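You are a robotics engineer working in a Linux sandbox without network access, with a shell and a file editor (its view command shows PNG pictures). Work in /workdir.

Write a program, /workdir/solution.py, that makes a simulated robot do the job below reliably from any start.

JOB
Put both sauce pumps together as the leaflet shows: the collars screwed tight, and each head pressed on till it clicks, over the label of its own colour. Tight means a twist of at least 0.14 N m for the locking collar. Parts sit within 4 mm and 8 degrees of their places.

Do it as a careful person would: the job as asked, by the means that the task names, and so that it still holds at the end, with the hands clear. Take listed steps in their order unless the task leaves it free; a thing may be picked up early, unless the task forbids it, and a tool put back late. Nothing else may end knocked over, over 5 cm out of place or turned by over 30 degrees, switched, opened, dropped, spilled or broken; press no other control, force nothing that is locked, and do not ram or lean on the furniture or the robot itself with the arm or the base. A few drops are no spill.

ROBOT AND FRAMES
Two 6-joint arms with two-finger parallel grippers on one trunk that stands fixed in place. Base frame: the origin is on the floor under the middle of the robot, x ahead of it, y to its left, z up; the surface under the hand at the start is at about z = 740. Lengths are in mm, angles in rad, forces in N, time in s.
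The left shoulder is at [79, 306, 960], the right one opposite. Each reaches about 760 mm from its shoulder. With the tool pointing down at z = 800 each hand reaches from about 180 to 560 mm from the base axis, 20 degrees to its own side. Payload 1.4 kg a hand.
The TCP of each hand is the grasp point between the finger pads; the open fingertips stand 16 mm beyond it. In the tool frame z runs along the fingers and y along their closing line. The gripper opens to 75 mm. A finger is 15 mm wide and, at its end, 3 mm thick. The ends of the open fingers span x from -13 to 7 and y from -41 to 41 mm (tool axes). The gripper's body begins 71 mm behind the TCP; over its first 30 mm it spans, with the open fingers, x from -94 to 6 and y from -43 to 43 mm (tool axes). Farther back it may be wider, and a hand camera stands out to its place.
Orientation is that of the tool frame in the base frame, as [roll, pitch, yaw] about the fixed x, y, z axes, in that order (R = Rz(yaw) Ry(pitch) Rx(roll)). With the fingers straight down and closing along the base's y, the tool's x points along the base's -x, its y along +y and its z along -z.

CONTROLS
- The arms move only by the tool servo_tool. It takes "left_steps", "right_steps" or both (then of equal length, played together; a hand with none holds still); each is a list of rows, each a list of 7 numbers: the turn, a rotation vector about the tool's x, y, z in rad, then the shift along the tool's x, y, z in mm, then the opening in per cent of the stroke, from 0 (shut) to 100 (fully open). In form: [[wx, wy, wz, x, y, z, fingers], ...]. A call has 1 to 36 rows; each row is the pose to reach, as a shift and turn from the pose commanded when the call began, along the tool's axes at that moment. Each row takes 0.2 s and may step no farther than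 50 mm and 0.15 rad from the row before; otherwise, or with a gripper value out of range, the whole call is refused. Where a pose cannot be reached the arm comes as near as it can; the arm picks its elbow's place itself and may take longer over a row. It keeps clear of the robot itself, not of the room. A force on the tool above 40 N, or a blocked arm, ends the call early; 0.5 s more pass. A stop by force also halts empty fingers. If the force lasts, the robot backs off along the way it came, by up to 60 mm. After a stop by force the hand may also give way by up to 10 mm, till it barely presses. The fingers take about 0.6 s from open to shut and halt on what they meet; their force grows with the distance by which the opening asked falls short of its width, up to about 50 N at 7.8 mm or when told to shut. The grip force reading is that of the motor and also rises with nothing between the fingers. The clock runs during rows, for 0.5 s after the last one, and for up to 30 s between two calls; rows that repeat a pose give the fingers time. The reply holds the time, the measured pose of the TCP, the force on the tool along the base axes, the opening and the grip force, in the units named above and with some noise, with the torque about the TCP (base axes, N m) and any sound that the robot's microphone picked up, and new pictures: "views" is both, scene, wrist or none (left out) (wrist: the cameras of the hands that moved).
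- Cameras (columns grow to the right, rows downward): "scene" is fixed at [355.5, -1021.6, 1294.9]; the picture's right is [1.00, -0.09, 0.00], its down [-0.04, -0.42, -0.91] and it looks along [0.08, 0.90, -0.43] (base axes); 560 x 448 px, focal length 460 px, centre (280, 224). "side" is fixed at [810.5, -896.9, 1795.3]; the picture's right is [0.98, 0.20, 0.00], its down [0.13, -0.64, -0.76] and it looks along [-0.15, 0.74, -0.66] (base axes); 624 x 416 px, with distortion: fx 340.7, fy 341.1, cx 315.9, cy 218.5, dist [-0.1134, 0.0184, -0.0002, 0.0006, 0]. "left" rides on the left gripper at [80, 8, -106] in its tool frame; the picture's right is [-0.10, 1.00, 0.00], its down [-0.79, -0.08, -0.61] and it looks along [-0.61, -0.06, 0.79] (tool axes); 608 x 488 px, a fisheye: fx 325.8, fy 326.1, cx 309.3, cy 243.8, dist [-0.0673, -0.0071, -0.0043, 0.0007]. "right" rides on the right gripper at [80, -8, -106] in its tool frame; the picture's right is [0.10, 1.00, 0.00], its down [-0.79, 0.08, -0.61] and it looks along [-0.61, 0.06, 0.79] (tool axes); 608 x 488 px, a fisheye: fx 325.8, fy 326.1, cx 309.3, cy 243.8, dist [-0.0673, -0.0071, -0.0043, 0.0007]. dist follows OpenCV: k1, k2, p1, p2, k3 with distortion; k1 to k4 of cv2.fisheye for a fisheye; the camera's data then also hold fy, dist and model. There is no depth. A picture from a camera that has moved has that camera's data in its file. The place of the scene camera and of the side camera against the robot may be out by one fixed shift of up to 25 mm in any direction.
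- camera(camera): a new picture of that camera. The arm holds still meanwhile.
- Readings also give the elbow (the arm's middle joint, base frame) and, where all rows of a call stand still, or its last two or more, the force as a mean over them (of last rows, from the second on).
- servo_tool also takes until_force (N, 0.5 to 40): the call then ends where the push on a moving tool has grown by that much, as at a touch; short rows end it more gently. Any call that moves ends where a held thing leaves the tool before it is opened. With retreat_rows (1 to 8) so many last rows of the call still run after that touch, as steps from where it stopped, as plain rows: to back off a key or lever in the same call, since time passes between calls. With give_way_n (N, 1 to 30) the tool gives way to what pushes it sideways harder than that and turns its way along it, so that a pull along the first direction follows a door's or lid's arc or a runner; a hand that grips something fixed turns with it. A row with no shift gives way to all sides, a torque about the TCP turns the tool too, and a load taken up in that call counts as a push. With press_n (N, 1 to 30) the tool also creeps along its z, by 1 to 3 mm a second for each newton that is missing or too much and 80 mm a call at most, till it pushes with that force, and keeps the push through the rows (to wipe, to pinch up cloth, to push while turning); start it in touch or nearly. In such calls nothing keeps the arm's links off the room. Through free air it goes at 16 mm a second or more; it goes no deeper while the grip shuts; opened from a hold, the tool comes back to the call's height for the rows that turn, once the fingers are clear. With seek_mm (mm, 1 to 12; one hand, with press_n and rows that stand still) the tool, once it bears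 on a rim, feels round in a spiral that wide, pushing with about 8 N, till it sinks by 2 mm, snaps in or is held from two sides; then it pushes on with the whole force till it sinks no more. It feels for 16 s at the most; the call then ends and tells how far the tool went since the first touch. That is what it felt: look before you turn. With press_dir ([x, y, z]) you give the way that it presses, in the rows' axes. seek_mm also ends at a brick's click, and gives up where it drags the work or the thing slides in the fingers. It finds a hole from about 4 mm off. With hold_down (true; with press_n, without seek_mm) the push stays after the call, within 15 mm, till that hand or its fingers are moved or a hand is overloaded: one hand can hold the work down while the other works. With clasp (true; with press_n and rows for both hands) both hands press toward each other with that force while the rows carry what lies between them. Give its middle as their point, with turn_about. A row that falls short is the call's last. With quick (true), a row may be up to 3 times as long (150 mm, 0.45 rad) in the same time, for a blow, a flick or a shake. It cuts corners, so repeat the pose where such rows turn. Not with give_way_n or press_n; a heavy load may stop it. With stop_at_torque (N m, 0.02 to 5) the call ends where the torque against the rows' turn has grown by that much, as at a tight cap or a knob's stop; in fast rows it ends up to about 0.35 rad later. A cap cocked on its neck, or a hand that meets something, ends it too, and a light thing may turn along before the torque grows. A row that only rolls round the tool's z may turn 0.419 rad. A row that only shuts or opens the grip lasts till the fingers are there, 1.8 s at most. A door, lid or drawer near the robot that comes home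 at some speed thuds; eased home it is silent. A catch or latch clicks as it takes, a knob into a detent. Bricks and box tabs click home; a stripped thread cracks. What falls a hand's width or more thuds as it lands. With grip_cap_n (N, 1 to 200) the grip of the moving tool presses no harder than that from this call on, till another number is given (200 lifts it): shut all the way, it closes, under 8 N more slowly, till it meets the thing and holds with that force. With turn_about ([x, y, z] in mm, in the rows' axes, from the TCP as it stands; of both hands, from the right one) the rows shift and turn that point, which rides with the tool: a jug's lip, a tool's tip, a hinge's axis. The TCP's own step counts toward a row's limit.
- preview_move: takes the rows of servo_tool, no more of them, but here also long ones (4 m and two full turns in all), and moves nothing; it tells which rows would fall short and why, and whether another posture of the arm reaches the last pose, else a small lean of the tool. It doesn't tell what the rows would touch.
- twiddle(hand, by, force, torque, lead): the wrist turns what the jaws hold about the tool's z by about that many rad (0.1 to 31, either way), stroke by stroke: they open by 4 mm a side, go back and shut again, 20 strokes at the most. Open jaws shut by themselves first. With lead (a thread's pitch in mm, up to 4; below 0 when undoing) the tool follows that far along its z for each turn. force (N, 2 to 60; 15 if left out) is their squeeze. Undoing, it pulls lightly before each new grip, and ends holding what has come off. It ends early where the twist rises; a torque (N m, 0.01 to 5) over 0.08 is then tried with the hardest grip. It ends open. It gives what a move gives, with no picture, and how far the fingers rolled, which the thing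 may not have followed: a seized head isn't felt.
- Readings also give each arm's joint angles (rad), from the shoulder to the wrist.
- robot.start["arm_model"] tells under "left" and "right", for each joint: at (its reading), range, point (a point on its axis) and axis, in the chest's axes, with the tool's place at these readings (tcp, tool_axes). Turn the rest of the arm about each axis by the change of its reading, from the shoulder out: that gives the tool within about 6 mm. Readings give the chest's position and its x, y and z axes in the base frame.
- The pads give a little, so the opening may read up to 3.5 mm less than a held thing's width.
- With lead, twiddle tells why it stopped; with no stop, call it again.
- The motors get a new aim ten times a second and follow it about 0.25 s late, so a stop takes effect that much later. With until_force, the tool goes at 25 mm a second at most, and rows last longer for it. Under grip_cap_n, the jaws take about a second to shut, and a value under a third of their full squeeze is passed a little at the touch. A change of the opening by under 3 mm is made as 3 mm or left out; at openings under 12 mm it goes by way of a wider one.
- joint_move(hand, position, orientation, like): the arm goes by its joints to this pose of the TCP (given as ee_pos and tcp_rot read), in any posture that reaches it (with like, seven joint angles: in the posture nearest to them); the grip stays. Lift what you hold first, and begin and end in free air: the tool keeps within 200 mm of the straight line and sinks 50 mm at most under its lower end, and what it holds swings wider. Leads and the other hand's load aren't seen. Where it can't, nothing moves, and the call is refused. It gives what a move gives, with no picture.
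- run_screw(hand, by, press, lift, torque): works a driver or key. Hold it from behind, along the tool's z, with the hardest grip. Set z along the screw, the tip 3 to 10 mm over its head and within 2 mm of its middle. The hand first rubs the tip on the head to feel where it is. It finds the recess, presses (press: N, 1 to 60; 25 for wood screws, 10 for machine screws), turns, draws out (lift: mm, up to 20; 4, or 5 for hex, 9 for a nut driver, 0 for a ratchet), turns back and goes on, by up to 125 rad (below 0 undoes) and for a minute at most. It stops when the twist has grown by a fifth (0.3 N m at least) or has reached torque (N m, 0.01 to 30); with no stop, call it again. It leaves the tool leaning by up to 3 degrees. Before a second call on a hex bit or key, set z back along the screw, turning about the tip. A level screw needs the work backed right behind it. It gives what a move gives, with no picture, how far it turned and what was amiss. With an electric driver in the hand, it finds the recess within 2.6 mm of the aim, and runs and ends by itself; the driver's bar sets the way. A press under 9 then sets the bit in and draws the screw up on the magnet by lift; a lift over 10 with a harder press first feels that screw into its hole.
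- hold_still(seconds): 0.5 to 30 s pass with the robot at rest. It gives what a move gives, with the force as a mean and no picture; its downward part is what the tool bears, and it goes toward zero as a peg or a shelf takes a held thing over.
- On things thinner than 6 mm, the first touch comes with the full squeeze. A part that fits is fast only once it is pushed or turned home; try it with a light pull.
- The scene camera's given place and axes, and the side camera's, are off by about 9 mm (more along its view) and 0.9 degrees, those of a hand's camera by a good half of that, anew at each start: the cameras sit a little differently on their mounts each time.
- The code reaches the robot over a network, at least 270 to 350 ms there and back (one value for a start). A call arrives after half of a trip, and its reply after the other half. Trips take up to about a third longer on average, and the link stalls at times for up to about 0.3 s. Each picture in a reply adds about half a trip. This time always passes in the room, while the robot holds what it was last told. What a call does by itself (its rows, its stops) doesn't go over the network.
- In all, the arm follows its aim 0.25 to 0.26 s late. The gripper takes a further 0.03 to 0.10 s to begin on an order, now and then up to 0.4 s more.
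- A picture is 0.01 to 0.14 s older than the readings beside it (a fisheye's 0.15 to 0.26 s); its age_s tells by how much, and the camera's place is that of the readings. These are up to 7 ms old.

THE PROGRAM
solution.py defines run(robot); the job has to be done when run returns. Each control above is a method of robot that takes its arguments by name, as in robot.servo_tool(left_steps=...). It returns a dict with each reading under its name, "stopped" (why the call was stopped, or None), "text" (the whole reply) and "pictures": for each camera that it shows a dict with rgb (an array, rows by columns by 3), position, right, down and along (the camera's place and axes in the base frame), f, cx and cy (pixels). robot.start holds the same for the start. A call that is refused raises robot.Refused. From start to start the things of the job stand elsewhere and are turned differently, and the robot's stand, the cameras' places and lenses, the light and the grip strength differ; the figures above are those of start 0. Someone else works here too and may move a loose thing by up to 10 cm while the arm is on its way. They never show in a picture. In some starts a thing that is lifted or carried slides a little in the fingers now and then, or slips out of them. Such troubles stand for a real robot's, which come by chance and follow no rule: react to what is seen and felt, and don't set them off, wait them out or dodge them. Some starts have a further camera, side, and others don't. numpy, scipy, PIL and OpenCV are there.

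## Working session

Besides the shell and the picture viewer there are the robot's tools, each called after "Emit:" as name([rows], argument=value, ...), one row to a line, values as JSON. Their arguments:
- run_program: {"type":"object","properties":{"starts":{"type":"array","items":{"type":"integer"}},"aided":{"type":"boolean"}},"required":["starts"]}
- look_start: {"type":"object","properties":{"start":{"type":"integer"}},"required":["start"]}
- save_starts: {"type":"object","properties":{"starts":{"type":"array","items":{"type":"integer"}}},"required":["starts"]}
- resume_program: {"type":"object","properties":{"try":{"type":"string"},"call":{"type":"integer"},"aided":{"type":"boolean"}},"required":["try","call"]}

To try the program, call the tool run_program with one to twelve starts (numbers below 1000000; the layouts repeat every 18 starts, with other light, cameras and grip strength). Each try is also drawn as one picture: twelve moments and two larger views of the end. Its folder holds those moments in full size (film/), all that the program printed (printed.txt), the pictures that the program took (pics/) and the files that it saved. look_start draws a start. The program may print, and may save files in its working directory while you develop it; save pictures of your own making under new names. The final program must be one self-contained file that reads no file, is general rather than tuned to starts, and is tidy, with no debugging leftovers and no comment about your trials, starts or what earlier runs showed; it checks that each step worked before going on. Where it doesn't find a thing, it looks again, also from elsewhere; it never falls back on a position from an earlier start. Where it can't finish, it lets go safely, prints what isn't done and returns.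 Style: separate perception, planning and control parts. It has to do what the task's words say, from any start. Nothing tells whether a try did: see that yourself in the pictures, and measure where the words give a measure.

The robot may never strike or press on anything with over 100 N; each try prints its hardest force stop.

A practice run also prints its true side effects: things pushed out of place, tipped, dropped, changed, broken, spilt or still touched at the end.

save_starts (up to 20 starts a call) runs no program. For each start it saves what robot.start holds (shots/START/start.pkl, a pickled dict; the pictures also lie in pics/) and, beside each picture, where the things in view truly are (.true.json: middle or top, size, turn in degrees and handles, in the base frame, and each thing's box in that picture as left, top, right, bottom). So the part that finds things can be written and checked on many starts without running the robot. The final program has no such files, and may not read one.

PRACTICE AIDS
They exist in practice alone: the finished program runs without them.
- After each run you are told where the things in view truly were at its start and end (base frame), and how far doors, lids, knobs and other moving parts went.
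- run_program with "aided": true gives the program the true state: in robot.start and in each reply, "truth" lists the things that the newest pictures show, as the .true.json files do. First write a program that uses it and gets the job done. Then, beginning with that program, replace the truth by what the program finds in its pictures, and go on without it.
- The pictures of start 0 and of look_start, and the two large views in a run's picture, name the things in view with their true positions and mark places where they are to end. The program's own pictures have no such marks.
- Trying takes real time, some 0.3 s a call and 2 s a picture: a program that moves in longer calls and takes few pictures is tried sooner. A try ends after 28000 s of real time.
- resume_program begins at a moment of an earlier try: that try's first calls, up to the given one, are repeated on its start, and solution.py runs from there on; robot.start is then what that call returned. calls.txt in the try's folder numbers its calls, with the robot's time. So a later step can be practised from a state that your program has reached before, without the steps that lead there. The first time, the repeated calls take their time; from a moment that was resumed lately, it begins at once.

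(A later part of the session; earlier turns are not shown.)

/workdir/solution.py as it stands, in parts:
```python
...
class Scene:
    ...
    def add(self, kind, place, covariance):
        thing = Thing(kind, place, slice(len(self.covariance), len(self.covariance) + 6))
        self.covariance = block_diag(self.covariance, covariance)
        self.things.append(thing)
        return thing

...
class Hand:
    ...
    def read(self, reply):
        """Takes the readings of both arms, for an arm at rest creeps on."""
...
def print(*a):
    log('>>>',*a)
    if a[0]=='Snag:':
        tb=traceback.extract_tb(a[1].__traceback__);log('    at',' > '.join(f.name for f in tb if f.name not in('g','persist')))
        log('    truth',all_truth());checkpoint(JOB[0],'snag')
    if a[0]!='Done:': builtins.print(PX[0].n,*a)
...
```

```bash
cd /workdir && ls && wc -l src/*.py && cat dev/build.sh && cat dev/x_res.py && cat dev/x_drop.py
```

```text
dev
pics
runs
shots
solution.py
src
start0
v
   182 src/a_geometry.py
   121 src/b_arm.py
   256 src/c_shapes.py
   234 src/d_view.py
   322 src/e_scene.py
   300 src/f_finder.py
   182 src/g_plan.py
   342 src/h_grips.py
   239 src/i_hand.py
   159 src/j_eyes.py
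   264 src/k_fitter.py
    83 src/k_screwer.py
    86 src/l_job.py
  2770 total
#!/bin/bash
# usage: build.sh [extra files appended]
cd /workdir; cat src/*.py "$@" > solution.py; python -c "import ast;ast.parse(open('solution.py').read())" && wc -l solution.py

CK={100:406,101:264,103:245,104:333}
DROPPED|={(k,c) for k in ('jar','lid','barrel') for c in ('red','yellow')}
def run(robot):
    work=Job.work
    def short(job):
        job.steps=job.steps[:1];work(job)
    Job.work=short
    run_dev(robot,'/workdir/runs/038_start%d/ck_%d.pkl'%(N,CK[N]),True)

# dev only: from start number 100 on, some parts are dropped on purpose on their way
N=int(re.search(r'start(\d+)',os.getcwd()).group(1)) if 'start' in os.getcwd() else 0
DROPPED=set();RNG=np.random.default_rng(N)
def maybe_drop(s):
    key=(s.part.kind.name,s.seat.colour)
    if N<100 or key in DROPPED: return
    DROPPED.add(key)
    if (s.seat.colour=='red')==bool(N%2) and s.part.kind not in (SPRING,PISTON): return
    hand=s.hand;path=Space(s.scene,hand.arm).route(hand.arm.joints_for(s.tool_for(s.seat.at(s.seat.fitting.clear))),hand.arm.stance.opening)
    k=min(int(RNG.integers(3,8)),len(path)-3)
    hand.follow(path[:k]);log('DROP',s.part.kind.name,k,s.part.pose[:3,3].round())
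    hand.opening=min(75,hand.hold.width+14);s.scene.lose(s.part)
    hand.follow(path[k-1:k+3]);hand.play([],rest=5,views='wrist');LOOKS.append(dict(n=-PX[0].n,dummy=1))
    raise Snag('dropped on purpose: '+s.part.kind.name)
wrapm(Fitter,'bring',before=maybe_drop)
def run(robot): run_dev(robot)
```

```bash
cd /workdir && cat src/l_job.py
```

```text
# ======================================================================
# The job
# ======================================================================

ATTEMPTS = 8
# Besides the snags that are foreseen, a poor view may upset the numerics.
TROUBLES = (Snag, ArithmeticError, LookupError, ValueError, cv2.error)


class Job:
    """Takes the leaflet's steps in their order; after a snag it finds out how things stand and tries again."""

    def __init__(self, robot):
        self.scene = Scene(robot.start)
        self.hands = {side: Hand(robot, self.scene, side) for side in SIDES}
        self.hands["left"].partner, self.hands["right"].partner = self.hands["right"], self.hands["left"]
        self.eyes = Eyes(self.scene, self.hands)
        self.handler = Handler(self.scene, self.hands, self.eyes)
        self.seats, self.steps = [], []

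    def prepare(self):
        self.persist(self.eyes.survey)
        self.seats = plan_seats(self.scene, self.eyes.stand)
        for seat in self.seats:
            self.steps.append(Fitter(self.handler, seat))
            if seat.part.kind is COLLAR:
                self.steps.append(Screwer(self.handler, seat))

    def work(self):
        while self.steps:
            self.persist(self.steps[0].do)
            print("Done:", self.steps.pop(0).name)

    @property
    def seat(self):
        """The seat that is being worked on."""
        return self.steps[0].seat if self.steps else None

    def persist(self, action):
        for attempt in range(ATTEMPTS):
            try:
                if attempt:
                    self.recover()
                return action()
            except TROUBLES as trouble:
                print("Snag:", trouble)
        raise Snag(f"{ATTEMPTS} attempts were in vain")

    def recover(self):
        """Frees the hands and finds again all that is lost."""
        self.handler.back_off(self.seat)
        self.eyes.withdraw()
        if self.seats and self.eyes.stand.lost:
            fitted = [seat for seat in self.seats if seat.part.fitted]
            for seat in fitted:
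                self.scene.lose(seat.part)
            self.eyes.find_again(self.eyes.stand)
            for seat in fitted:
                self.scene.put(seat.part, seat.home, FRESH)
        for seat in self.seats:
            if seat.part.lost:
                self.eyes.find_again(seat.part, seat.halts() if seat is self.seat else ())

    def finish(self):
        """Puts down what is still held, takes the hands away, and tells what is not done."""
        with contextlib.suppress(*TROUBLES):
            if self.steps:
                self.handler.back_off(self.seat)
        for action in (self.handler.put_aside, self.eyes.withdraw) * 2:
            with contextlib.suppress(*TROUBLES):
                action()
        undone = [step.name for step in self.steps] if self.seats else ["the whole job"]
        print("Not done: " + "; ".join(undone) if undone else "Both pumps are together.")


def run(robot):
    job = Job(robot)
    try:
        job.prepare()
        job.work()
    except TROUBLES as trouble:
        print("Giving up:", trouble)
    finally:
        job.finish()
```

Emit:
resume_program(try="038_start101", call=264, aided=true)

```text
start 101: the program ran to its end; ended at 1018 s after 86 calls; force stops 0; side effects: none; picture: runs/040_start101/film.png
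truly, at the start (base frame, mm): sauce pump stand middle [394.0, 97.0, 765.0], turned -180.0 degrees; sauce jar middle [478.0, 440.0, 796.0], turned -81.0 degrees; jar lid middle [330.0, 415.0, 754.0], turned -81.0 degrees; pump barrel middle [507.0, 361.0, 799.0], turned -81.0 degrees; pump spring middle [479.0, 283.0, 774.0], turned -81.0 degrees; pump piston middle [413.0, 346.0, 788.0], turned -81.0 degrees; sauce jar middle [479.0, -404.0, 796.0], turned -90.0 degrees; jar lid middle [287.0, -397.0, 754.0], turned 8.0 degrees; pump barrel middle [494.0, -321.0, 799.0], turned -90.0 degrees; pump spring middle [454.0, -249.0, 774.0], turned -90.0 degrees; pump piston middle [399.0, -322.0, 788.0], turned -90.0 degrees; locking collar middle [389.0, 273.0, 752.0], turned 9.0 degrees; yellow pump head middle [287.0, -304.0, 758.0], turned -90.0 degrees; locking collar middle [364.0, -254.0, 752.0], turned 0.0 degrees; red pump head middle [305.0, 310.0, 758.0], turned -81.0 degrees; left sauce pump tray middle [406.0, 357.0, 749.0], turned -81.0 degrees
truly, at the end (base frame, mm): sauce pump stand middle [394.0, 97.0, 765.0], turned -180.0 degrees; sauce jar middle [445.0, 99.0, 798.0], turned -180.0 degrees; jar lid middle [445.0, 99.0, 855.0], turned -179.0 degrees; pump barrel middle [443.0, 100.0, 834.0], turned -89.0 degrees; pump spring middle [479.0, 283.0, 774.0], turned -81.0 degrees; pump piston middle [413.0, 346.0, 788.0], turned -81.0 degrees; sauce jar middle [341.0, 96.0, 798.0], turned 0.0 degrees; jar lid middle [341.0, 96.0, 856.0], turned 180.0 degrees; pump barrel middle [494.0, -321.0, 799.0], turned -90.0 degrees; pump spring middle [454.0, -249.0, 774.0], turned -90.0 degrees; pump piston middle [399.0, -322.0, 788.0], turned -90.0 degrees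; locking collar middle [390.0, 273.0, 752.0], turned 9.0 degrees; yellow pump head middle [287.0, -304.0, 758.0], turned -90.0 degrees; locking collar middle [364.0, -254.0, 752.0], turned 0.0 degrees; red pump head middle [305.0, 310.0, 758.0], turned -81.0 degrees; left sauce pump tray middle [406.0, 357.0, 749.0], turned -81.0 degrees
350 Both pumps are together.
```

```bash
cd /workdir && cat runs/040_start101/printed.txt | head -30; cut -c1-170 runs/040_start101/log.txt | grep -v "^ *[0-9]* look" | head -80
```

```text
350 Both pumps are together.
 268    bearings 0.74/481 [ 0.4 -1.5  0.3  5.7 -1.6  0.7] 
 268   look l 
 271    bearings 0.69/594 [-0.7 -0.5  0.5  3.5 -0.4 -3.3] 
 271   look l lid:0.50/42
 273    bearings 0.67/196 [ 0.4  0.4  2.4 -2.6  5.6 -0.5] 
 273   look l 
 276    bearings 0.72/242 [ 1.  -0.6  3.1 -0.3 -8.7 -2.7] 
 276   look l 
 278    bearings 0.68/142 [ 0.5  1.7 -0.2  0.6  0.7  0.5] 
 278   look l 
 278   finds stand barrel 5 views [434 100 869]/t0:0.39 [524 370 799]/t0:0.26 [443 102 918]/t0:0.24
 278   finds toppl barrel 5 views [512 367 802]/t16:0.57
 281    bearings 0.73/142 [ 1.6 -1.3  3.4  2.7 -1.4  2.3] 
 281   look l 
 282 CHECKPOINT fitting the yellow pump's barrel rss 181 t 838.3 wall 675 cpu 15
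 282 TAKE barrel left at [497. 365. 749.] tilt 16 pitch 30 cost 1.3 h 95
 284    bearings 0.55/264 [-1.4  0.6  1.1 -0.2  0.5  8.3] 
 284   look l *barrel:0.62/107
 286    bearings 0.54/288 [-0.4  0.2  1.5  3.2 -4.8 -1.2] 
 286   look l *barrel:0.60/125
 288    bearings 0.48/301 [ 0.4  0.6 -0.8  1.7  0.  -0.5] 
 288   look l *barrel:0.58/137
 290  gripped 25.0 27.5 place [51.1  0.  99.4] F [-2.2 -0.5 -0.9] M [-0.01 -0.02 -0.01]
 292   look l *barrel:0.69/125
 292 SET DOWN [289. -44. 740.] tilt 0
 295    bearings 0.74/130 [-0.6  0.1  1.3  4.2 -7.4  1.4] 
 295    SHIFTED barrel
 295   look l *barrel:0.73/124
 302  lowered (0, 2) off [-152.8 -141.  -119.1] rot [  -0.     0.6 -151.2] F [-0.7  1.7  8. ] M [0.18 0.1  0.02]
 306   look l *barrel:0.80/137
 306    now sta [394  97 765] y-180 t0 jar [445  99 798] y-180 t0 lid [445  99 856] y-179 t0 bar [290 -38 795] y-150 t0 spr [479 283 774] y-81 t0 pis [413 346 788] y-81 t
 306 TAKE barrel left at [287. -41. 740.] tilt 0 pitch 10 cost 1.0 h 95
 308    bearings 0.67/164 [-1.  -0.9 -2.5  3.   0.6  5.5] 
 308   look l *barrel:0.61/110
 310    bearings 0.71/218 [-0.7  0.7  0.8 -1.9  0.5 -3.5] 
 310   look l *barrel:0.70/132
 315    bearings 0.76/226 [ 0.1  0.8  0.7  1.6 -0.2  2. ] 
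 315   look l *barrel:0.76/149
 317  gripped 25.0 27.6 place [ 16.5   0.  110.7] F [0.7 0.3 0. ] M [-0.01 -0.01  0.03]
 319   look l *barrel:0.77/125
 321    bearings 0.59/396 [ 0.1  0.7 -1.   3.3 -1.7  5.8] 
 321   look l *lid:0.68/78
 323    bearings 0.60/341 [-0.2  1.  -0.3  2.2 -3.1  4.2] 
 323   look r *lid:0.80/91 *barrel:0.81/92
 324   look l *lid:0.69/79 *barrel:0.67/125
 324  measured off [-1.  -1.7 14.8] rot [-0.3  0.8 -0.3] q 0.73 sd [0.21 0.21 0.28] st 0.2 | bar [444  98 928] y-90 t0 lid [445  99 856] y-179 t0
 325  aimed off [0.3 0.3 3. ] rot [-0.4 -0.3  0.3] at mouth [-0.36  0.69]
 326   look r *lid:0.76/78 *barrel:0.83/88
 327    bearings 0.62/426 [ 2.2  0.4 -0.6  3.1  8.9  1.2] 
 327   look l *lid:0.65/83 *barrel:0.70/124
 327  measured off [-0.5 -0.4  3.9] rot [-0.5 -0.5  0.4] q 0.75 sd [0.17 0.17 0.27] st 0.1 | bar [443  99 917] y-89 t1 lid [445  99 856] y-179 t0
 331  aimed off [ 1.1 -1.1  6.6] rot [-0.4 -0.6 -0.2] at mouth [-0.25 -0.34]
 332  dipped off [-0.4 -0.5 -7.4] rot [ 0.3  0.8 -0.2] at mouth [ 1.28 -1.45] F [-1.1 -0.1 -0.4] M [-0.03 -0.01  0.02]
 333   look r *lid:0.80/74 *barrel:0.84/79
 334   look l *lid:0.61/80 *barrel:0.67/111
 334  measured off [-0.6  0.6 -8.3] rot [ 0.5  1.  -0.1] q 0.74 sd [0.23 0.23 0.41] st 0.1 | bar [445  99 905] y-90 t1 lid [445  99 856] y-179 t0
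 335  lowered (0, 4) off [ -1.6   0.8 -37.1] rot [0.4 0.8 0.1] F [ 3.2 -1.5  0.7] M [ 0.02 -0.04 -0.04]
 336   look r *lid:0.78/73 *barrel:0.76/62
 337    bearings 0.65/462 [ 0.2 -0.3  0.6 -0.8  0.2  1.1] 
 337   look l *lid:0.63/81 *barrel:0.68/101
 337  measured off [ -1.3   0.7 -37.8] rot [ 0.3  0.7 -0.6] q 0.70 sd [0.29 0.28 0.44] st 0.1 | bar [444 100 876] y-90 t1 lid [445  99 856] y-179 t0
 338  lowered (4, 4) off [ -1.7   1.2 -67.8] rot [ 0.3  0.6 -0.1] F [ 2.6 -2.4 -0.1] M [-0.03  0.02 -0.07]
 339   look r *lid:0.76/71 *barrel:0.75/44
 340    bearings 0.66/545 [-0.   0.4  0.9 -0.5  0.6 -1.7] 
 340   look l *lid:0.71/78 *barrel:0.77/93
 340  measured off [ -2.    1.5 -68. ] rot [0.5 0.8 0.1] q 0.76 sd [0.37 0.36 0.44] st 0.2 | bar [443 100 846] y-89 t1 lid [445  99 856] y-179 t0
 341  lowered (4, 4) off [ -1.5   0.5 -80.4] rot [0.1 0.1 0.1] F [ 4.2 -1.7  3.4] M [0.   0.09 0.  ]
 342   look r *lid:0.76/58 *barrel:0.74/28
 343   look l *lid:0.74/87 *barrel:0.67/64
 343  measured off [ -1.2   1.  -80. ] rot [0.4 0.2 0.4] q 0.69 sd [0.45 0.44 0.48] st 0.2 | bar [444 100 834] y-89 t0 lid [445  99 856] y-179 t0
 347   look r *lid:0.77/58 *barrel:0.72/45
 348   look l *lid:0.75/92 *barrel:0.72/81
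 348  measured off [ -1.    0.4 -80. ] rot [-0.   0.   0.2] q 0.71 sd [0.52 0.53 0.54] st 0.2 | bar [443 100 834] y-89 t0 lid [445  99 855] y-179 t0
 349 >>> Done: fitting the yellow pump's barrel
 350 >>> Both pumps are together.
 350 CHECKPOINT end rss 186 t 1017.4 wall 896 cpu 28
```

Emit:
resume_program(try="038_start104", call=333, aided=true)

```text
start 104: the program ran to its end; ended at 1248 s after 85 calls; force stops 0; side effects: none; picture: runs/041_start104/film.png
truly, at the start (base frame, mm): sauce pump stand middle [333.0, 34.0, 765.0], turned 113.0 degrees; sauce jar middle [505.0, 430.0, 796.0], turned -88.0 degrees; jar lid middle [355.0, 424.0, 754.0], turned -88.0 degrees; pump barrel middle [523.0, 349.0, 799.0], turned -88.0 degrees; pump spring middle [487.0, 274.0, 774.0], turned -88.0 degrees; pump piston middle [429.0, 345.0, 788.0], turned -88.0 degrees; sauce jar middle [511.0, -351.0, 796.0], turned -84.0 degrees; jar lid middle [373.0, -379.0, 754.0], turned -64.0 degrees; pump barrel middle [469.0, -275.0, 799.0], turned -77.0 degrees; pump spring middle [470.0, -199.0, 774.0], turned -84.0 degrees; pump piston middle [423.0, -277.0, 788.0], turned -84.0 degrees; locking collar middle [396.0, 276.0, 752.0], turned 2.0 degrees; yellow pump head middle [306.0, -261.0, 758.0], turned 142.0 degrees; locking collar middle [381.0, -213.0, 752.0], turned 6.0 degrees; red pump head middle [317.0, 322.0, 758.0], turned -88.0 degrees; right sauce pump tray middle [420.0, -290.0, 749.0], turned -84.0 degrees
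truly, at the end (base frame, mm): sauce pump stand middle [332.0, 34.0, 765.0], turned 113.0 degrees; sauce jar middle [311.0, 81.0, 798.0], turned -66.0 degrees; jar lid middle [311.0, 81.0, 855.0], turned -66.0 degrees; pump barrel middle [310.0, 82.0, 834.0], turned -66.0 degrees; pump spring middle [487.0, 274.0, 774.0], turned -88.0 degrees; pump piston middle [429.0, 345.0, 788.0], turned -88.0 degrees; sauce jar middle [352.0, -15.0, 798.0], turned -67.0 degrees; jar lid middle [352.0, -15.0, 856.0], turned 114.0 degrees; pump barrel middle [351.0, -16.0, 834.0], turned -67.0 degrees; pump spring middle [470.0, -199.0, 774.0], turned -84.0 degrees; pump piston middle [423.0, -277.0, 788.0], turned -84.0 degrees; locking collar middle [397.0, 276.0, 752.0], turned 2.0 degrees; yellow pump head middle [306.0, -261.0, 758.0], turned 142.0 degrees; locking collar middle [381.0, -213.0, 752.0], turned 6.0 degrees; red pump head middle [317.0, 322.0, 758.0], turned -88.0 degrees; left sauce pump tray middle [423.0, 357.0, 749.0], turned -88.0 degrees
418 Both pumps are together.
```

Emit:
resume_program(try="038_start100", call=406, aided=true)

```text
start 100: the program ran to its end; ended at 1860 s after 188 calls; force stops 0; side effects: none; picture: runs/042_start100/film.png
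truly, at the start (base frame, mm): sauce pump stand middle [471.0, 129.0, 765.0], turned 38.0 degrees; sauce jar middle [589.0, 493.0, 796.0], turned -94.0 degrees; jar lid middle [440.0, 504.0, 754.0], turned -94.0 degrees; pump barrel middle [598.0, 410.0, 799.0], turned -94.0 degrees; pump spring middle [553.0, 340.0, 774.0], turned -94.0 degrees; pump piston middle [503.0, 417.0, 788.0], turned -94.0 degrees; sauce jar middle [556.0, -306.0, 796.0], turned 76.0 degrees; jar lid middle [382.0, -291.0, 754.0], turned -173.0 degrees; pump barrel middle [583.0, -385.0, 795.0], turned 180.0 degrees; pump spring middle [563.0, -140.0, 774.0], turned -90.0 degrees; pump piston middle [508.0, -213.0, 788.0], turned -90.0 degrees; locking collar middle [463.0, 352.0, 752.0], turned -4.0 degrees; yellow pump head middle [396.0, -195.0, 758.0], turned -90.0 degrees; locking collar middle [473.0, -145.0, 752.0], turned 0.0 degrees; red pump head middle [390.0, 408.0, 758.0], turned -94.0 degrees; left sauce pump tray middle [499.0, 430.0, 749.0], turned -94.0 degrees
truly, at the end (base frame, mm): sauce pump stand middle [471.0, 129.0, 765.0], turned 38.0 degrees; sauce jar middle [511.0, 161.0, 798.0], turned -142.0 degrees; jar lid middle [511.0, 161.0, 855.0], turned -142.0 degrees; pump barrel middle [510.0, 161.0, 834.0], turned -52.0 degrees; pump spring middle [552.0, 340.0, 774.0], turned -94.0 degrees; pump piston middle [502.0, 417.0, 788.0], turned -91.0 degrees; sauce jar middle [431.0, 99.0, 798.0], turned 38.0 degrees; jar lid middle [431.0, 99.0, 855.0], turned -142.0 degrees; pump barrel middle [430.0, 98.0, 834.0], turned -52.0 degrees; pump spring middle [563.0, -140.0, 774.0], turned -90.0 degrees; pump piston middle [508.0, -213.0, 788.0], turned -90.0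 degrees; locking collar middle [463.0, 352.0, 752.0], turned -4.0 degrees; yellow pump head middle [396.0, -195.0, 758.0], turned -90.0 degrees; locking collar middle [473.0, -145.0, 752.0], turned 0.0 degrees; red pump head middle [389.0, 408.0, 758.0], turned -94.0 degrees; left sauce pump tray middle [499.0, 430.0, 749.0], turned -94.0 degrees
439 Snag: the fingers did not close on the barrel
461 Snag: the barrel is not where it was
507 Snag: the barrel is not where it was
594 Both pumps are together.
```

```bash
cd /workdir && cut -c1-200 runs/042_start100/log.txt | grep -v "bearings" | head -130
```

```text
 410   look l 
 413   look l 
 415   look l 
 418   look l 
 420   look l 
 420   finds stand barrel 5 views [430 371 799]/t0:0.21 [500 435 799]/t0:0.17 [516 330 799]/t0:0.13
 420   finds toppl barrel 5 views [661 412 765]/t106:0.65 [ 602 -238  800]/t23:0.00
 423   look l 
 424 CHECKPOINT fitting the red pump's barrel rss 180 t 1241.0 wall 1424 cpu 20
 424 TAKE barrel left at [608. 409. 781.] tilt 106 pitch 34 cost 5.1 h 61
 426   look l *barrel:0.80/66
 428   look l *barrel:0.59/99
 430   look l *barrel:0.67/75
 439 >>> Snag: the fingers did not close on the barrel
 439     at do > fetch > pick_up > take > grip
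 439     truth sta [471 129 765] y38 t0 jar [511 161 798] y-142 t0 lid [511 161 855] y-142 t0 bar [661 414 767] y-87 t106 spr [553 340 774] y-94 t0 pis [504 417 788] y-94 t1 jar [431  99 798] y38 t0 l
 439 CHECKPOINT snag rss 180 t 1297.5 wall 1548 cpu 29
 444   look l 
 446   look l 
 449   look l 
 452   look l 
 452   finds stand barrel 4 views [519 316 799]/t0:0.26 [546 372 799]/t0:0.16 [488 372 799]/t0:0.15
 452   finds toppl barrel 4 views [660 413 767]/t106:0.66 [ 602 -238  800]/t23:0.00
 454   look l 
 455 TAKE barrel left at [607. 410. 782.] tilt 106 pitch 34 cost 5.4 h 61
 457   look l *barrel:0.77/68
 459   look l *barrel:0.58/100
 461   look l *barrel:0.41/46
 461 >>> Snag: the barrel is not where it was
 461     at do > fetch > pick_up > take > grip > inspect
 461     truth sta [471 129 765] y38 t0 jar [511 161 798] y-142 t0 lid [511 161 855] y-142 t0 bar [661 414 767] y-87 t106 spr [552 340 774] y-94 t0 pis [503 417 788] y-92 t0 jar [431  99 798] y38 t0 l
 461 CHECKPOINT snag rss 180 t 1396.0 wall 1680 cpu 54
 465   look l 
 467   look l 
 470   look l 
 473   look l 
 473   finds stand barrel 4 views [516 325 799]/t0:0.24 [560 383 799]/t0:0.16 [485 376 799]/t0:0.15
 473   finds toppl barrel 4 views [659 412 767]/t106:0.62 [ 602 -238  800]/t23:0.00
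 475   look l 
 476 TAKE barrel left at [606. 409. 782.] tilt 106 pitch 34 cost 5.4 h 61
 478   look l *barrel:0.76/66
 480   look l *barrel:0.60/99
 482   look l *barrel:0.55/48
 491  gripped 25.1 27.6 place [ 30.9  -0.  -45.7] F [0.5 0.1 0.1] M [-0.03 -0.01  0.  ]
 493   look l *barrel:0.45/48
 493 SET DOWN [329. 189. 783.] tilt 104
 495   look l *barrel:0.47/46
 501  lowered (0, 2) off [-185.4   31.1  -80.4] rot [ 21.6 109.3  57. ] F [ 0.6 -1.  -0.4] M [ 0.01  0.06 -0.01]
 505   look l *barrel:0.55/108
 505    now sta [471 129 765] y38 t0 jar [511 161 798] y-142 t0 lid [511 161 855] y-142 t0 bar [370 218 756] y-62 t86 spr [552 340 774] y-94 t0 pis [502 417 788] y-91 t0 jar [431  99 798] y38 t0 lid [
 505 TAKE barrel left at [322. 190. 776.] tilt 106 pitch 84 cost 0.6 h 50
 507   look l *barrel:0.38/91
 507 >>> Snag: the barrel is not where it was
 507     at do > fetch > pick_up > take > reach_for > inspect
 507     truth sta [471 129 765] y38 t0 jar [511 161 798] y-142 t0 lid [511 161 855] y-142 t0 bar [370 218 756] y-62 t86 spr [552 340 774] y-94 t0 pis [502 417 788] y-91 t0 jar [431  99 798] y38 t0 li
 507 CHECKPOINT snag rss 189 t 1585.0 wall 1997 cpu 91
 511   look l 
 513   look l 
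 515   look l jar:0.44/21 jar:0.48/23
 518   look l 
 521   look l 
 521   finds stand barrel 5 views [416 -54 795]/t0:0.32 [516 154 921]/t2:0.27 [508 160 871]/t1:0.21
 521   finds toppl barrel 5 views [368 216 756]/t86:0.74 [ 565 -209  801]/t36:0.20 [576 417 797]/t23:0.12
 523   look l 
 524 TAKE barrel left at [319. 190. 753.] tilt 86 pitch 76 cost 5.1 h 95
 526   look l *barrel:0.69/84
 528   look l *barrel:0.56/120
 530   look l *barrel:0.72/131
 533  gripped 24.9 27.7 place [96.1 -0.  33.3] F [-0.1  1.   0.2] M [ 0.   -0.01  0.01]
 535   look l *barrel:0.63/113
 535 SET DOWN [475. -34. 740.] tilt 0
 538   look l *barrel:0.90/112
 544  lowered (0, 2) off [ -34.3 -194.  -118. ] rot [-0.1 -0.1 51.8] F [-1.7  1.5  4.2] M [0.16 0.16 0.03]
 548   look l piston:0.50/30 *barrel:0.89/98
 548    now sta [471 129 765] y38 t0 jar [511 161 798] y-142 t0 lid [511 161 855] y-142 t0 bar [476 -32 795] y-90 t0 spr [552 340 774] y-94 t0 pis [502 417 788] y-91 t0 jar [431  99 798] y38 t0 lid [4
 548 TAKE barrel left at [475. -35. 740.] tilt 0 pitch 30 cost 2.0 h 95
 550   look l *barrel:0.76/127
 552   look l *barrel:0.72/147
 557   look l *barrel:0.69/166
 558  gripped 25.5 26.4 place [51.8  0.  99.8] F [-1.5  0.7  4.6] M [ 0.07  0.08 -0.06]
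 560   look l *barrel:0.66/144
 562   look l *lid:0.71/89
 564   look r *lid:0.71/80 *barrel:0.72/101
 565   look l *lid:0.72/91 *barrel:0.83/143
 565  measured off [-7.3  3.1 11.9] rot [ 0.3  1.2 -0.3] q 0.78 sd [0.23 0.2  0.28] st 0.2 | bar [505 164 924] y-52 t2 lid [511 161 855] y-142 t0
 568  aimed off [-0.5 -0.   4.8] rot [-0.3 -0.5 -0. ] at mouth [-1.43  0.31]
 569   look r *lid:0.79/79 *barrel:0.82/107
 570   look l *lid:0.72/102 *barrel:0.76/143
 570  measured off [-0.4  0.7  4.9] rot [-0.3 -0.4  0.1] q 0.79 sd [0.18 0.16 0.2 ] st 0.2 | bar [511 162 918] y-52 t0 lid [511 161 855] y-142 t0
 575  aimed off [ 1.4 -0.9  6.5] rot [-0.3 -0.8 -0.1] at mouth [ 0.1  -0.46]
 576  dipped off [-1.1  0.3 -7.6] rot [ 0.3  0.7 -0. ] at mouth [ 0.65 -0.29] F [-0.4 -0.1 -1. ] M [ 0.   -0.06  0.  ]
 577   look r *lid:0.78/68 *barrel:0.81/99
 578   look l *lid:0.72/99 *barrel:0.78/129
 578  measured off [-1.5  0.2 -8.5] rot [0.5 1.1 0.2] q 0.79 sd [0.23 0.19 0.36] st 0.2 | bar [511 161 905] y-52 t1 lid [511 161 856] y-142 t0
 579  lowered (0, 4) off [ -2.8   0.  -38.7] rot [ 0.3  0.9 -0.1] F [ 3.8 -1.8 -1.1] M [ 0.02 -0.11  0.05]
 580   look r *lid:0.79/70 *barrel:0.80/76
 581   look l *lid:0.66/109 *barrel:0.80/115
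 581  measured off [ -2.2   0.1 -38.5] rot [0.  0.7 0. ] q 0.80 sd [0.29 0.22 0.36] st 0.3 | bar [509 161 875] y-52 t1 lid [510 161 856] y-142 t0
 582  lowered (4, 4) off [ -3.8  -1.1 -70. ] rot [ 0.1  1.1 -0.1] F [ 1.2 -0.2 -0.1] M [-0.04 -0.01 -0.01]
 583   look r *lid:0.76/57 *barrel:0.78/56
 584   look l *lid:0.68/90 *barrel:0.79/95
 584  measured off [ -3.1  -0.2 -71.1] rot [-0.   1.1 -0.1] q 0.78 sd [0.39 0.32 0.37] st 0.2 | bar [508 161 843] y-52 t1 lid [510 161 856] y-142 t0
 585  lowered (4, 4) off [ -1.4  -0.8 -79.8] rot [-0.1  0.3 -0. ] F [ 0.3 -0.1  7.1] M [-0.11 -0.08 -0.04]
 586   look r *lid:0.77/57 *barrel:0.88/33
 587   look l *lid:0.77/97 *barrel:0.71/67
 587  measured off [ -1.2  -0.2 -80. ] rot [-0.1  0.1 -0.2] q 0.76 sd [0.43 0.38 0.4 ] st 0.2 | bar [510 161 834] y-52 t0 lid [511 161 855] y-142 t0
 591   look r *lid:0.74/57 *barrel:0.78/56
 592   look l *lid:0.69/107 *barrel:0.83/82
 592  measured off [ -1.3  -0.7 -79.8] rot [-0.4 -0.   0.2] q 0.80 sd [0.44 0.41 0.46] st 0.3 | bar [510 161 834] y-52 t0 lid [511 161 855] y-142 t0
 593 >>> Done: fitting the red pump's barrel
 594 >>> Both pumps are together.
 594 CHECKPOINT end rss 196 t 1859.4 wall 2374 cpu 123
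```

```bash
cd /workdir && cat src/k_fitter.py
```

```text
# ======================================================================
# Control: taking parts up and putting them down
# ======================================================================

UNTOUCHED = spread(0.1, 0.1, 0.002, 0.002)
TOUCHED = spread(0.5, 0.7, 0.01, 0.01)
LET_GO = spread(1.0, 1.5, 0.015, 0.02)


class Handler:
    """Grips and releases parts, by eye. The worker is the hand that last went for one."""

    def __init__(self, scene, hands, eyes):
        self.scene, self.hands, self.eyes = scene, hands, eyes
        self.worker = hands["left"]

    def reach_for(self, arm, part, target, opening, beside=()):
        """Brings an open hand down, past the things beside a part, to a pose that is a function of the part's."""
        hand = self.hands[arm.side]
        hand.partner.withdraw()
        self.worker, hand.opening = hand, opening
        lift = EZ * headroom(target(), (part, *beside))
        above = shifted(target(), lift)
        hand.travel(Space(self.scene, arm).raised(arm.joints_for(above), max(TABLE + 150 - above[2, 3], 30)))
        self.eyes.inspect(hand, part)
        hand.travel(arm.joints_for(shifted(target(), lift)))
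        self.eyes.inspect(hand, part)
        hand.settle(shifted(target(), lift), PAD, 2.0, np.diag([1, 1, 0.3, 35, 35, 35]))
        hand.slide(target())

    def grip(self, part, hold, target):
        """Shuts the fingers on a part, which the pads then centre and square."""
        hand = self.worker
        self.eyes.inspect(hand, part)
        hand.settle(target(), PAD, 1.3)
        hand.hold = hold
        hand.set_opening(0, grip_cap_n=hold.force)
        if not -5 < hand.arm.stance.opening - hold.width < 2.5:
            self.scene.lose(part)
            raise Snag(f"the fingers did not close on the {part.kind.name}")
        self.scene.hand_over(part, hand.arm)
        rolled = np.r_[0, 0, 0, 0.1 * part.place[:3, 2] * bool(part.kind.folds)]
        self.scene.loosen(part, part.give(0.5, 2.0, 0.5, 0.05, 0.02, 0.05) + np.outer(rolled, rolled))
        centre = part.place[:3, :3] @ (EZ * (hold.height + 5))
        self.scene.insist(part, np.r_[EY, np.cross(centre, EY)], -(part.place[:3, 3] + centre)[1], 0.3)
        for axis in part.place[:3, :3].T:
            if abs(axis[1]) < 0.3 and (len(hold.azimuths) == 2 or axis @ part.place[:3, 2] > 0.9):
                self.scene.insist(part, np.r_[0, 0, 0, np.cross(axis, EY)], -axis[1], 0.012)

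    def take(self, part, leg, beside=()):
        def target():
            return part.pose @ leg.grip

        self.reach_for(leg.arm, part, target, leg.opening, beside)
        self.grip(part, leg.hold, target)

    def pick_up(self, part, leg):
        self.take(part, leg)
        self.worker.rise(25)
        self.scene.loosen(part, TOUCHED)
        self.eyes.look(self.worker, part)

    def release(self):
        hand = self.worker
        self.scene.hand_over(hand.load, None)
        hand.relax()
        hand.set_opening(hand.hold.width + RELEASE_OPENING)

    def let_go(self, beside=()):
        part = self.worker.load
        self.release()
        self.scene.loosen(part, LET_GO)
        self.worker.rise(headroom(self.worker.arm.tool, (part, *beside)))

    def set_down(self, spot):
        """Stands or lays the held part on a free spot."""
        hand, part = self.worker, self.worker.load
        hand.travel(hand.arm.joints_for(shifted(spot, EZ * 25) @ inverse(part.place)))
        self.scene.loosen(part, UNTOUCHED)
        self.eyes.look(hand, part)
        hand.settle(shifted(spot, EZ * 15) @ inverse(part.place), part.place[:3, 3], 2.0)
        hand.slide(shifted(spot, -EZ) @ inverse(part.place), 0.25, (0, 2), part.place[:3, 3])
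        self.let_go()
        self.scene.put(part, *((part.pose, ASKEW) if has_toppled(spot) else (resting(self.scene, part.pose), FRESH)))
        self.eyes.inspect(hand, part)

    def put_aside(self):
        """Puts whatever is held on a free spot."""
        hand = self.worker
        if hand.load:
            hand.partner.withdraw()
            self.eyes.look(hand, hand.load)
            self.set_down(plan_parking(self.scene, hand.load, hand.hold))

    def back_off(self, seat):
        """After a snag, frees the worker from what it is at; it keeps a part that has not entered its seat."""
        hand = self.worker
        if hand.load and seat and seat.has_entered():
            self.release()
            self.scene.loosen(seat.part, LET_GO)
            self.eyes.look(hand, seat.part)
        elif not hand.load and hand.opening == 0:
            hand.set_opening(hand.hold.width + RELEASE_OPENING)
        if hand.arm.tool[2, 3] < TABLE + HIGHEST_PUMP + 25:
            with contextlib.suppress(OutOfReach):
                over_seat = hand.load and seat and np.linalg.norm((hand.load.pose - seat.home)[:2, 3]) < 40
                hand.rise(max(25, seat.fitting.clear - seat.height) if over_seat else 25 if hand.load else OVER_PISTON)


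# ======================================================================
# Control: fitting a part into its seat
# ======================================================================

HOVER = 7.0
JOSTLE = spread(0.6, 0.02, 0.001, 0.01)


class Fitter:
    """Sets one part into its seat, while the other hand's camera watches from the side."""

    def __init__(self, handler, seat):
        self.handler, self.scene, self.eyes = handler, handler.scene, handler.eyes
        self.seat, self.part = seat, seat.part
        self.name = f"fitting the {seat.colour} pump's {self.part.kind.name.split()[-1]}"
        self.watcher, self.clicks_before = None, 0

    @property
    def hand(self):
        return self.handler.worker

    @property
    def lookers(self):
        return [hand for hand in (self.watcher, self.hand) if hand]

    @property
    def foot(self):
        """The held part's foot in the tool's frame."""
        return self.part.place[:3, 3]

    def tool_for(self, place):
        return place @ inverse(self.part.place)

    def measure(self, touched=True):
        """Looks at the part and its seat with both cameras; gives how well the part shows."""
        seat = self.seat
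        self.scene.loosen(self.part, TOUCHED if touched else UNTOUCHED)
        if touched and seat.stack:
            self.scene.jostle(seat.stack, seat.stack[0].pose[:3, 3], JOSTLE)
            for earlier in seat.earlier:
                earlier.bind(self.scene)
        return joint_quality([self.eyes.look(hand, seat.support, self.part)[1][self.part] for hand in self.lookers])

    def fetch(self):
        """Gets the part into a hand that can take it to its seat, by way of a free spot if need be."""
        self.handler.put_aside()
        self.clicks_before = self.hand.clicks
        for _ in range(6):
            leg, direct = plan_leg(self.scene, self.seat)
            self.handler.pick_up(self.part, leg)
            if direct:
                return self.seat.align(leg.goal)
            self.handler.set_down(leg.goal)
        raise Snag(f"no grip takes the {self.part.kind.name} to its place")

    def bring(self):
        self.hand.travel(self.hand.arm.joints_for(self.tool_for(self.seat.at(self.seat.fitting.clear))))
        self.eyes.inspect(self.hand, self.seat.support)
        self.call_watcher()

    def call_watcher(self):
        arm, seat, tool = self.hand.arm, self.seat, self.tool_for(self.seat.home)
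        reserved = arm.hand_bulk(tool, arm.stance.opening) + arm.links_at(arm.joints_for(tool))
        self.watcher = self.eyes.watch(self.hand, seat.at(5)[:3, 3], (self.part, seat.support, *seat.stack), reserved)
        self.measure()

    def take_aim(self, within):
        """Puts the part on the shoulder's arc through the mouth, a little over it."""
        arc, folds = self.hand.arc(self.part.pose[:3, 3]), self.part.kind.folds
        along_arc = np.eye(6) - np.outer(arc * (1, 1, 0, 1, 1, 1), np.eye(6)[2])
        weights = np.diag([1, 1, 0.3, 14, 14, 80 / folds if folds else 3])
        target = self.tool_for(nudged(self.seat.at(0), arc * HOVER))
        if self.hand.kinematics.leeway(self.hand.arm.joints_for(target)) < -0.04:
            raise OutOfReach(f"the {self.part.kind.name} cannot get to its place as it is held")
        self.hand.settle(target, self.foot, within, weights @ along_arc)

    def enter(self):
        """Gets the part's foot into the mouth."""
        seat = self.seat
        for _ in range(8):
            self.take_aim(2.0)
            self.measure(touched=False)
            self.take_aim(0.6)
            self.hand.dip(self.part.pose[:3, 3], seat.height + seat.fitting.probe)
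            felt = seat.has_entered()
            self.measure()
            if felt and seat.has_entered():
                return
            self.hand.rise(2 * HOVER - seat.height)
        raise Snag(f"the {self.part.kind.name} does not go in")

    def take_again(self):
        """Takes hold of the part where it has entered."""
        self.seat.align(self.part.pose)
        self.handler.take(self.part, plan_push(self.scene, self.seat), self.seat.stack)
        self.call_watcher()

    def is_deep(self):
        return self.seat.height < self.seat.fitting.short - self.seat.depth

    def is_home(self):
        """A head has to click; the other parts have to be deep enough."""
        return self.hand.clicks > self.clicks_before if self.seat.fitting is HEAD_FITTING else self.is_deep()

    def push_home(self):
        """Takes the part down stride by stride, harder each time that it falls short, and lets go of it."""
        seat = self.seat
        stride, forces, pushed = np.clip(seat.depth / 3, 4, 20), list(seat.fitting.forces), 0
        while forces:
            goal = max(seat.height - stride, -seat.depth)
            self.hand.slide(self.tool_for(seat.at(goal)), 0.25, (pushed, forces[0]), self.foot)
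            pushed = forces[0]
            self.measure()
            if self.is_home():
                break
            if not seat.has_entered():
                raise Snag(f"the {self.part.kind.name} is not in its mouth")
            if goal == -seat.depth or seat.height > goal + stride / 3:
                forces.pop(0)
        self.handler.let_go(seat.stack)

    def check(self):
        """Makes sure that the part sits in its place."""
        name = self.part.kind.name
        if self.measure() < GOOD_FIT:
            self.scene.lose(self.part)
        if not self.seat.holds():
            raise Snag(f"the {name} does not sit right")
        if self.seat.fitting is HEAD_FITTING and not (self.is_home() or self.is_deep()):
            raise Snag(f"the {name} has not clicked")

    def check_spring(self):
        """Makes sure that the spring has dropped out of sight."""
        if joint_quality([self.scene.fit(hand.picture(), self.part) for hand in self.lookers]) > SURE_FIT:
            raise Snag("the spring has not dropped into the barrel")
        self.seat.go_farther()

    def do(self):
        if not self.seat.has_entered():
            self.fetch()
            self.bring()
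            self.enter()
            self.push_home()
        elif self.part.kind is not SPRING:
            self.take_again()
            self.push_home()
        if self.part.kind is SPRING:
            self.check_spring()
        else:
            self.check()
        self.seat.adopt(self.scene)
        with contextlib.suppress(OutOfReach):
            self.hand.partner.withdraw()
```

```bash
cd /workdir && rm -rf dev/src_042 && cp -r src dev/src_042 && dev/build.sh && python - <<'E'
import ast,re,collections
s=open('solution.py').read();t=ast.parse(s)
defs=[]
for n in ast.walk(t):
    if isinstance(n,(ast.FunctionDef,ast.ClassDef)): defs.append(n.name)
for n in t.body:
    if isinstance(n,ast.Assign):
        for x in ast.walk(n):
            if isinstance(x,ast.Name) and isinstance(x.ctx,ast.Store): defs.append(x.id)
    if isinstance(n,(ast.Import,ast.ImportFrom)):
        defs+= [(a.asname or a.name) for a in n.names]
words=collections.Counter(re.findall(r'[A-Za-z_]\w*',s))
print('unused:',sorted({d for d in defs if words[d]<2 and not d.startswith('__')}))
attrs=collections.Counter()
st=set()
for n in ast.walk(t):
    if isinstance(n,ast.Attribute):
        if isinstance(n.ctx,ast.Store): st.add(n.attr)
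        else: attrs[n.attr]+=1
print('attr never read:',[a for a in st if not attrs[a]])
E
python -m pyflakes solution.py 2>&1 | head; grep -n "open(\|truth\|pickle\|start0\|/workdir" solution.py; grep -n "#" solution.py | grep -v "=====" 
```

```text
2770 solution.py
unused: ['doubt_between', 'on_level', 'run']
attr never read: ['share']
python3.13: No module named pyflakes
15:# Geometry (mm, rad; poses are 4 x 4 matrices)
186:# The arms' geometry
307:# Perception: what the things look like
310:# The contrast to expect at an edge. Where both of its faces show, the cues before SEAM count as ANY;
311:# a RIM's top is lighter than its wall, and a LIP is lighter than all that shows beside it.
549:# folds: how many turns about its axis leave it the same (0: it is round).
563:# Perception: pictures and the edges in them
567:# By cue: the mix of log colours and texture that rises on the way out of the thing, and the slope of a clear edge.
573:# To save memory, pictures are kept as whole multiples of this, and maps of edges as bytes.
753:# The twist that fits best, what the picture tells of it (as information matrix and vector),
754:# the share of the expected edges that were found, and how much edge was expected.
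797:# Perception: one Kalman filter over the arms' errors and the things' poses
801:# The read joints, how hard each is driven (-1 to 1), and the fingers' opening.
803:# An arm's errors: its joints' offsets, play and sag, the twists of its base and camera, and a rest that drifts.
1119:# Perception: finding things whose place is not known
1419:# Planning: routes and lookouts
1427:# While a thing is lost, the hands stay above all that it may be.
1601:# Planning: where each part goes
1604:# How a part goes in: into which thing, through a mouth how high on that one, how deep it is pushed and how much farther
1605:# it gets later; how deep the first try aims, from what depth on it has entered, and how far short it is still home;
1606:# from how high it is brought, with which pushes in turn, and with how much play (level, vertical, tilt, yaw) it sits.
1701:# Planning: grips, and which arm takes a part where
1704:# A way to hold a part: the fingertips' height over its foot, its width between the pads, the squeeze,
1705:# the sides to take it from, and what it costs to use this hold.
1717:# An arm's trip with a part: the grip is the tool's pose in the part's frame, the goal the part's pose at the end.
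1917:# How an arm turns a collar: the pitch of its grip, the side from which it begins, and how far it goes on clockwise.
1943:# Control: moving soft arms whose joints stick
1946:# A moving joint trails its command by its friction, which grows with its load, and by what its weight pulls.
2182:# Control: looking
2341:# Control: taking parts up and putting them down
2450:# Control: fitting a part into its seat
2605:# Control: screwing a collar on
2688:# The job
2692:# Besides the snags that are foreseen, a poor view may upset the numerics.
```

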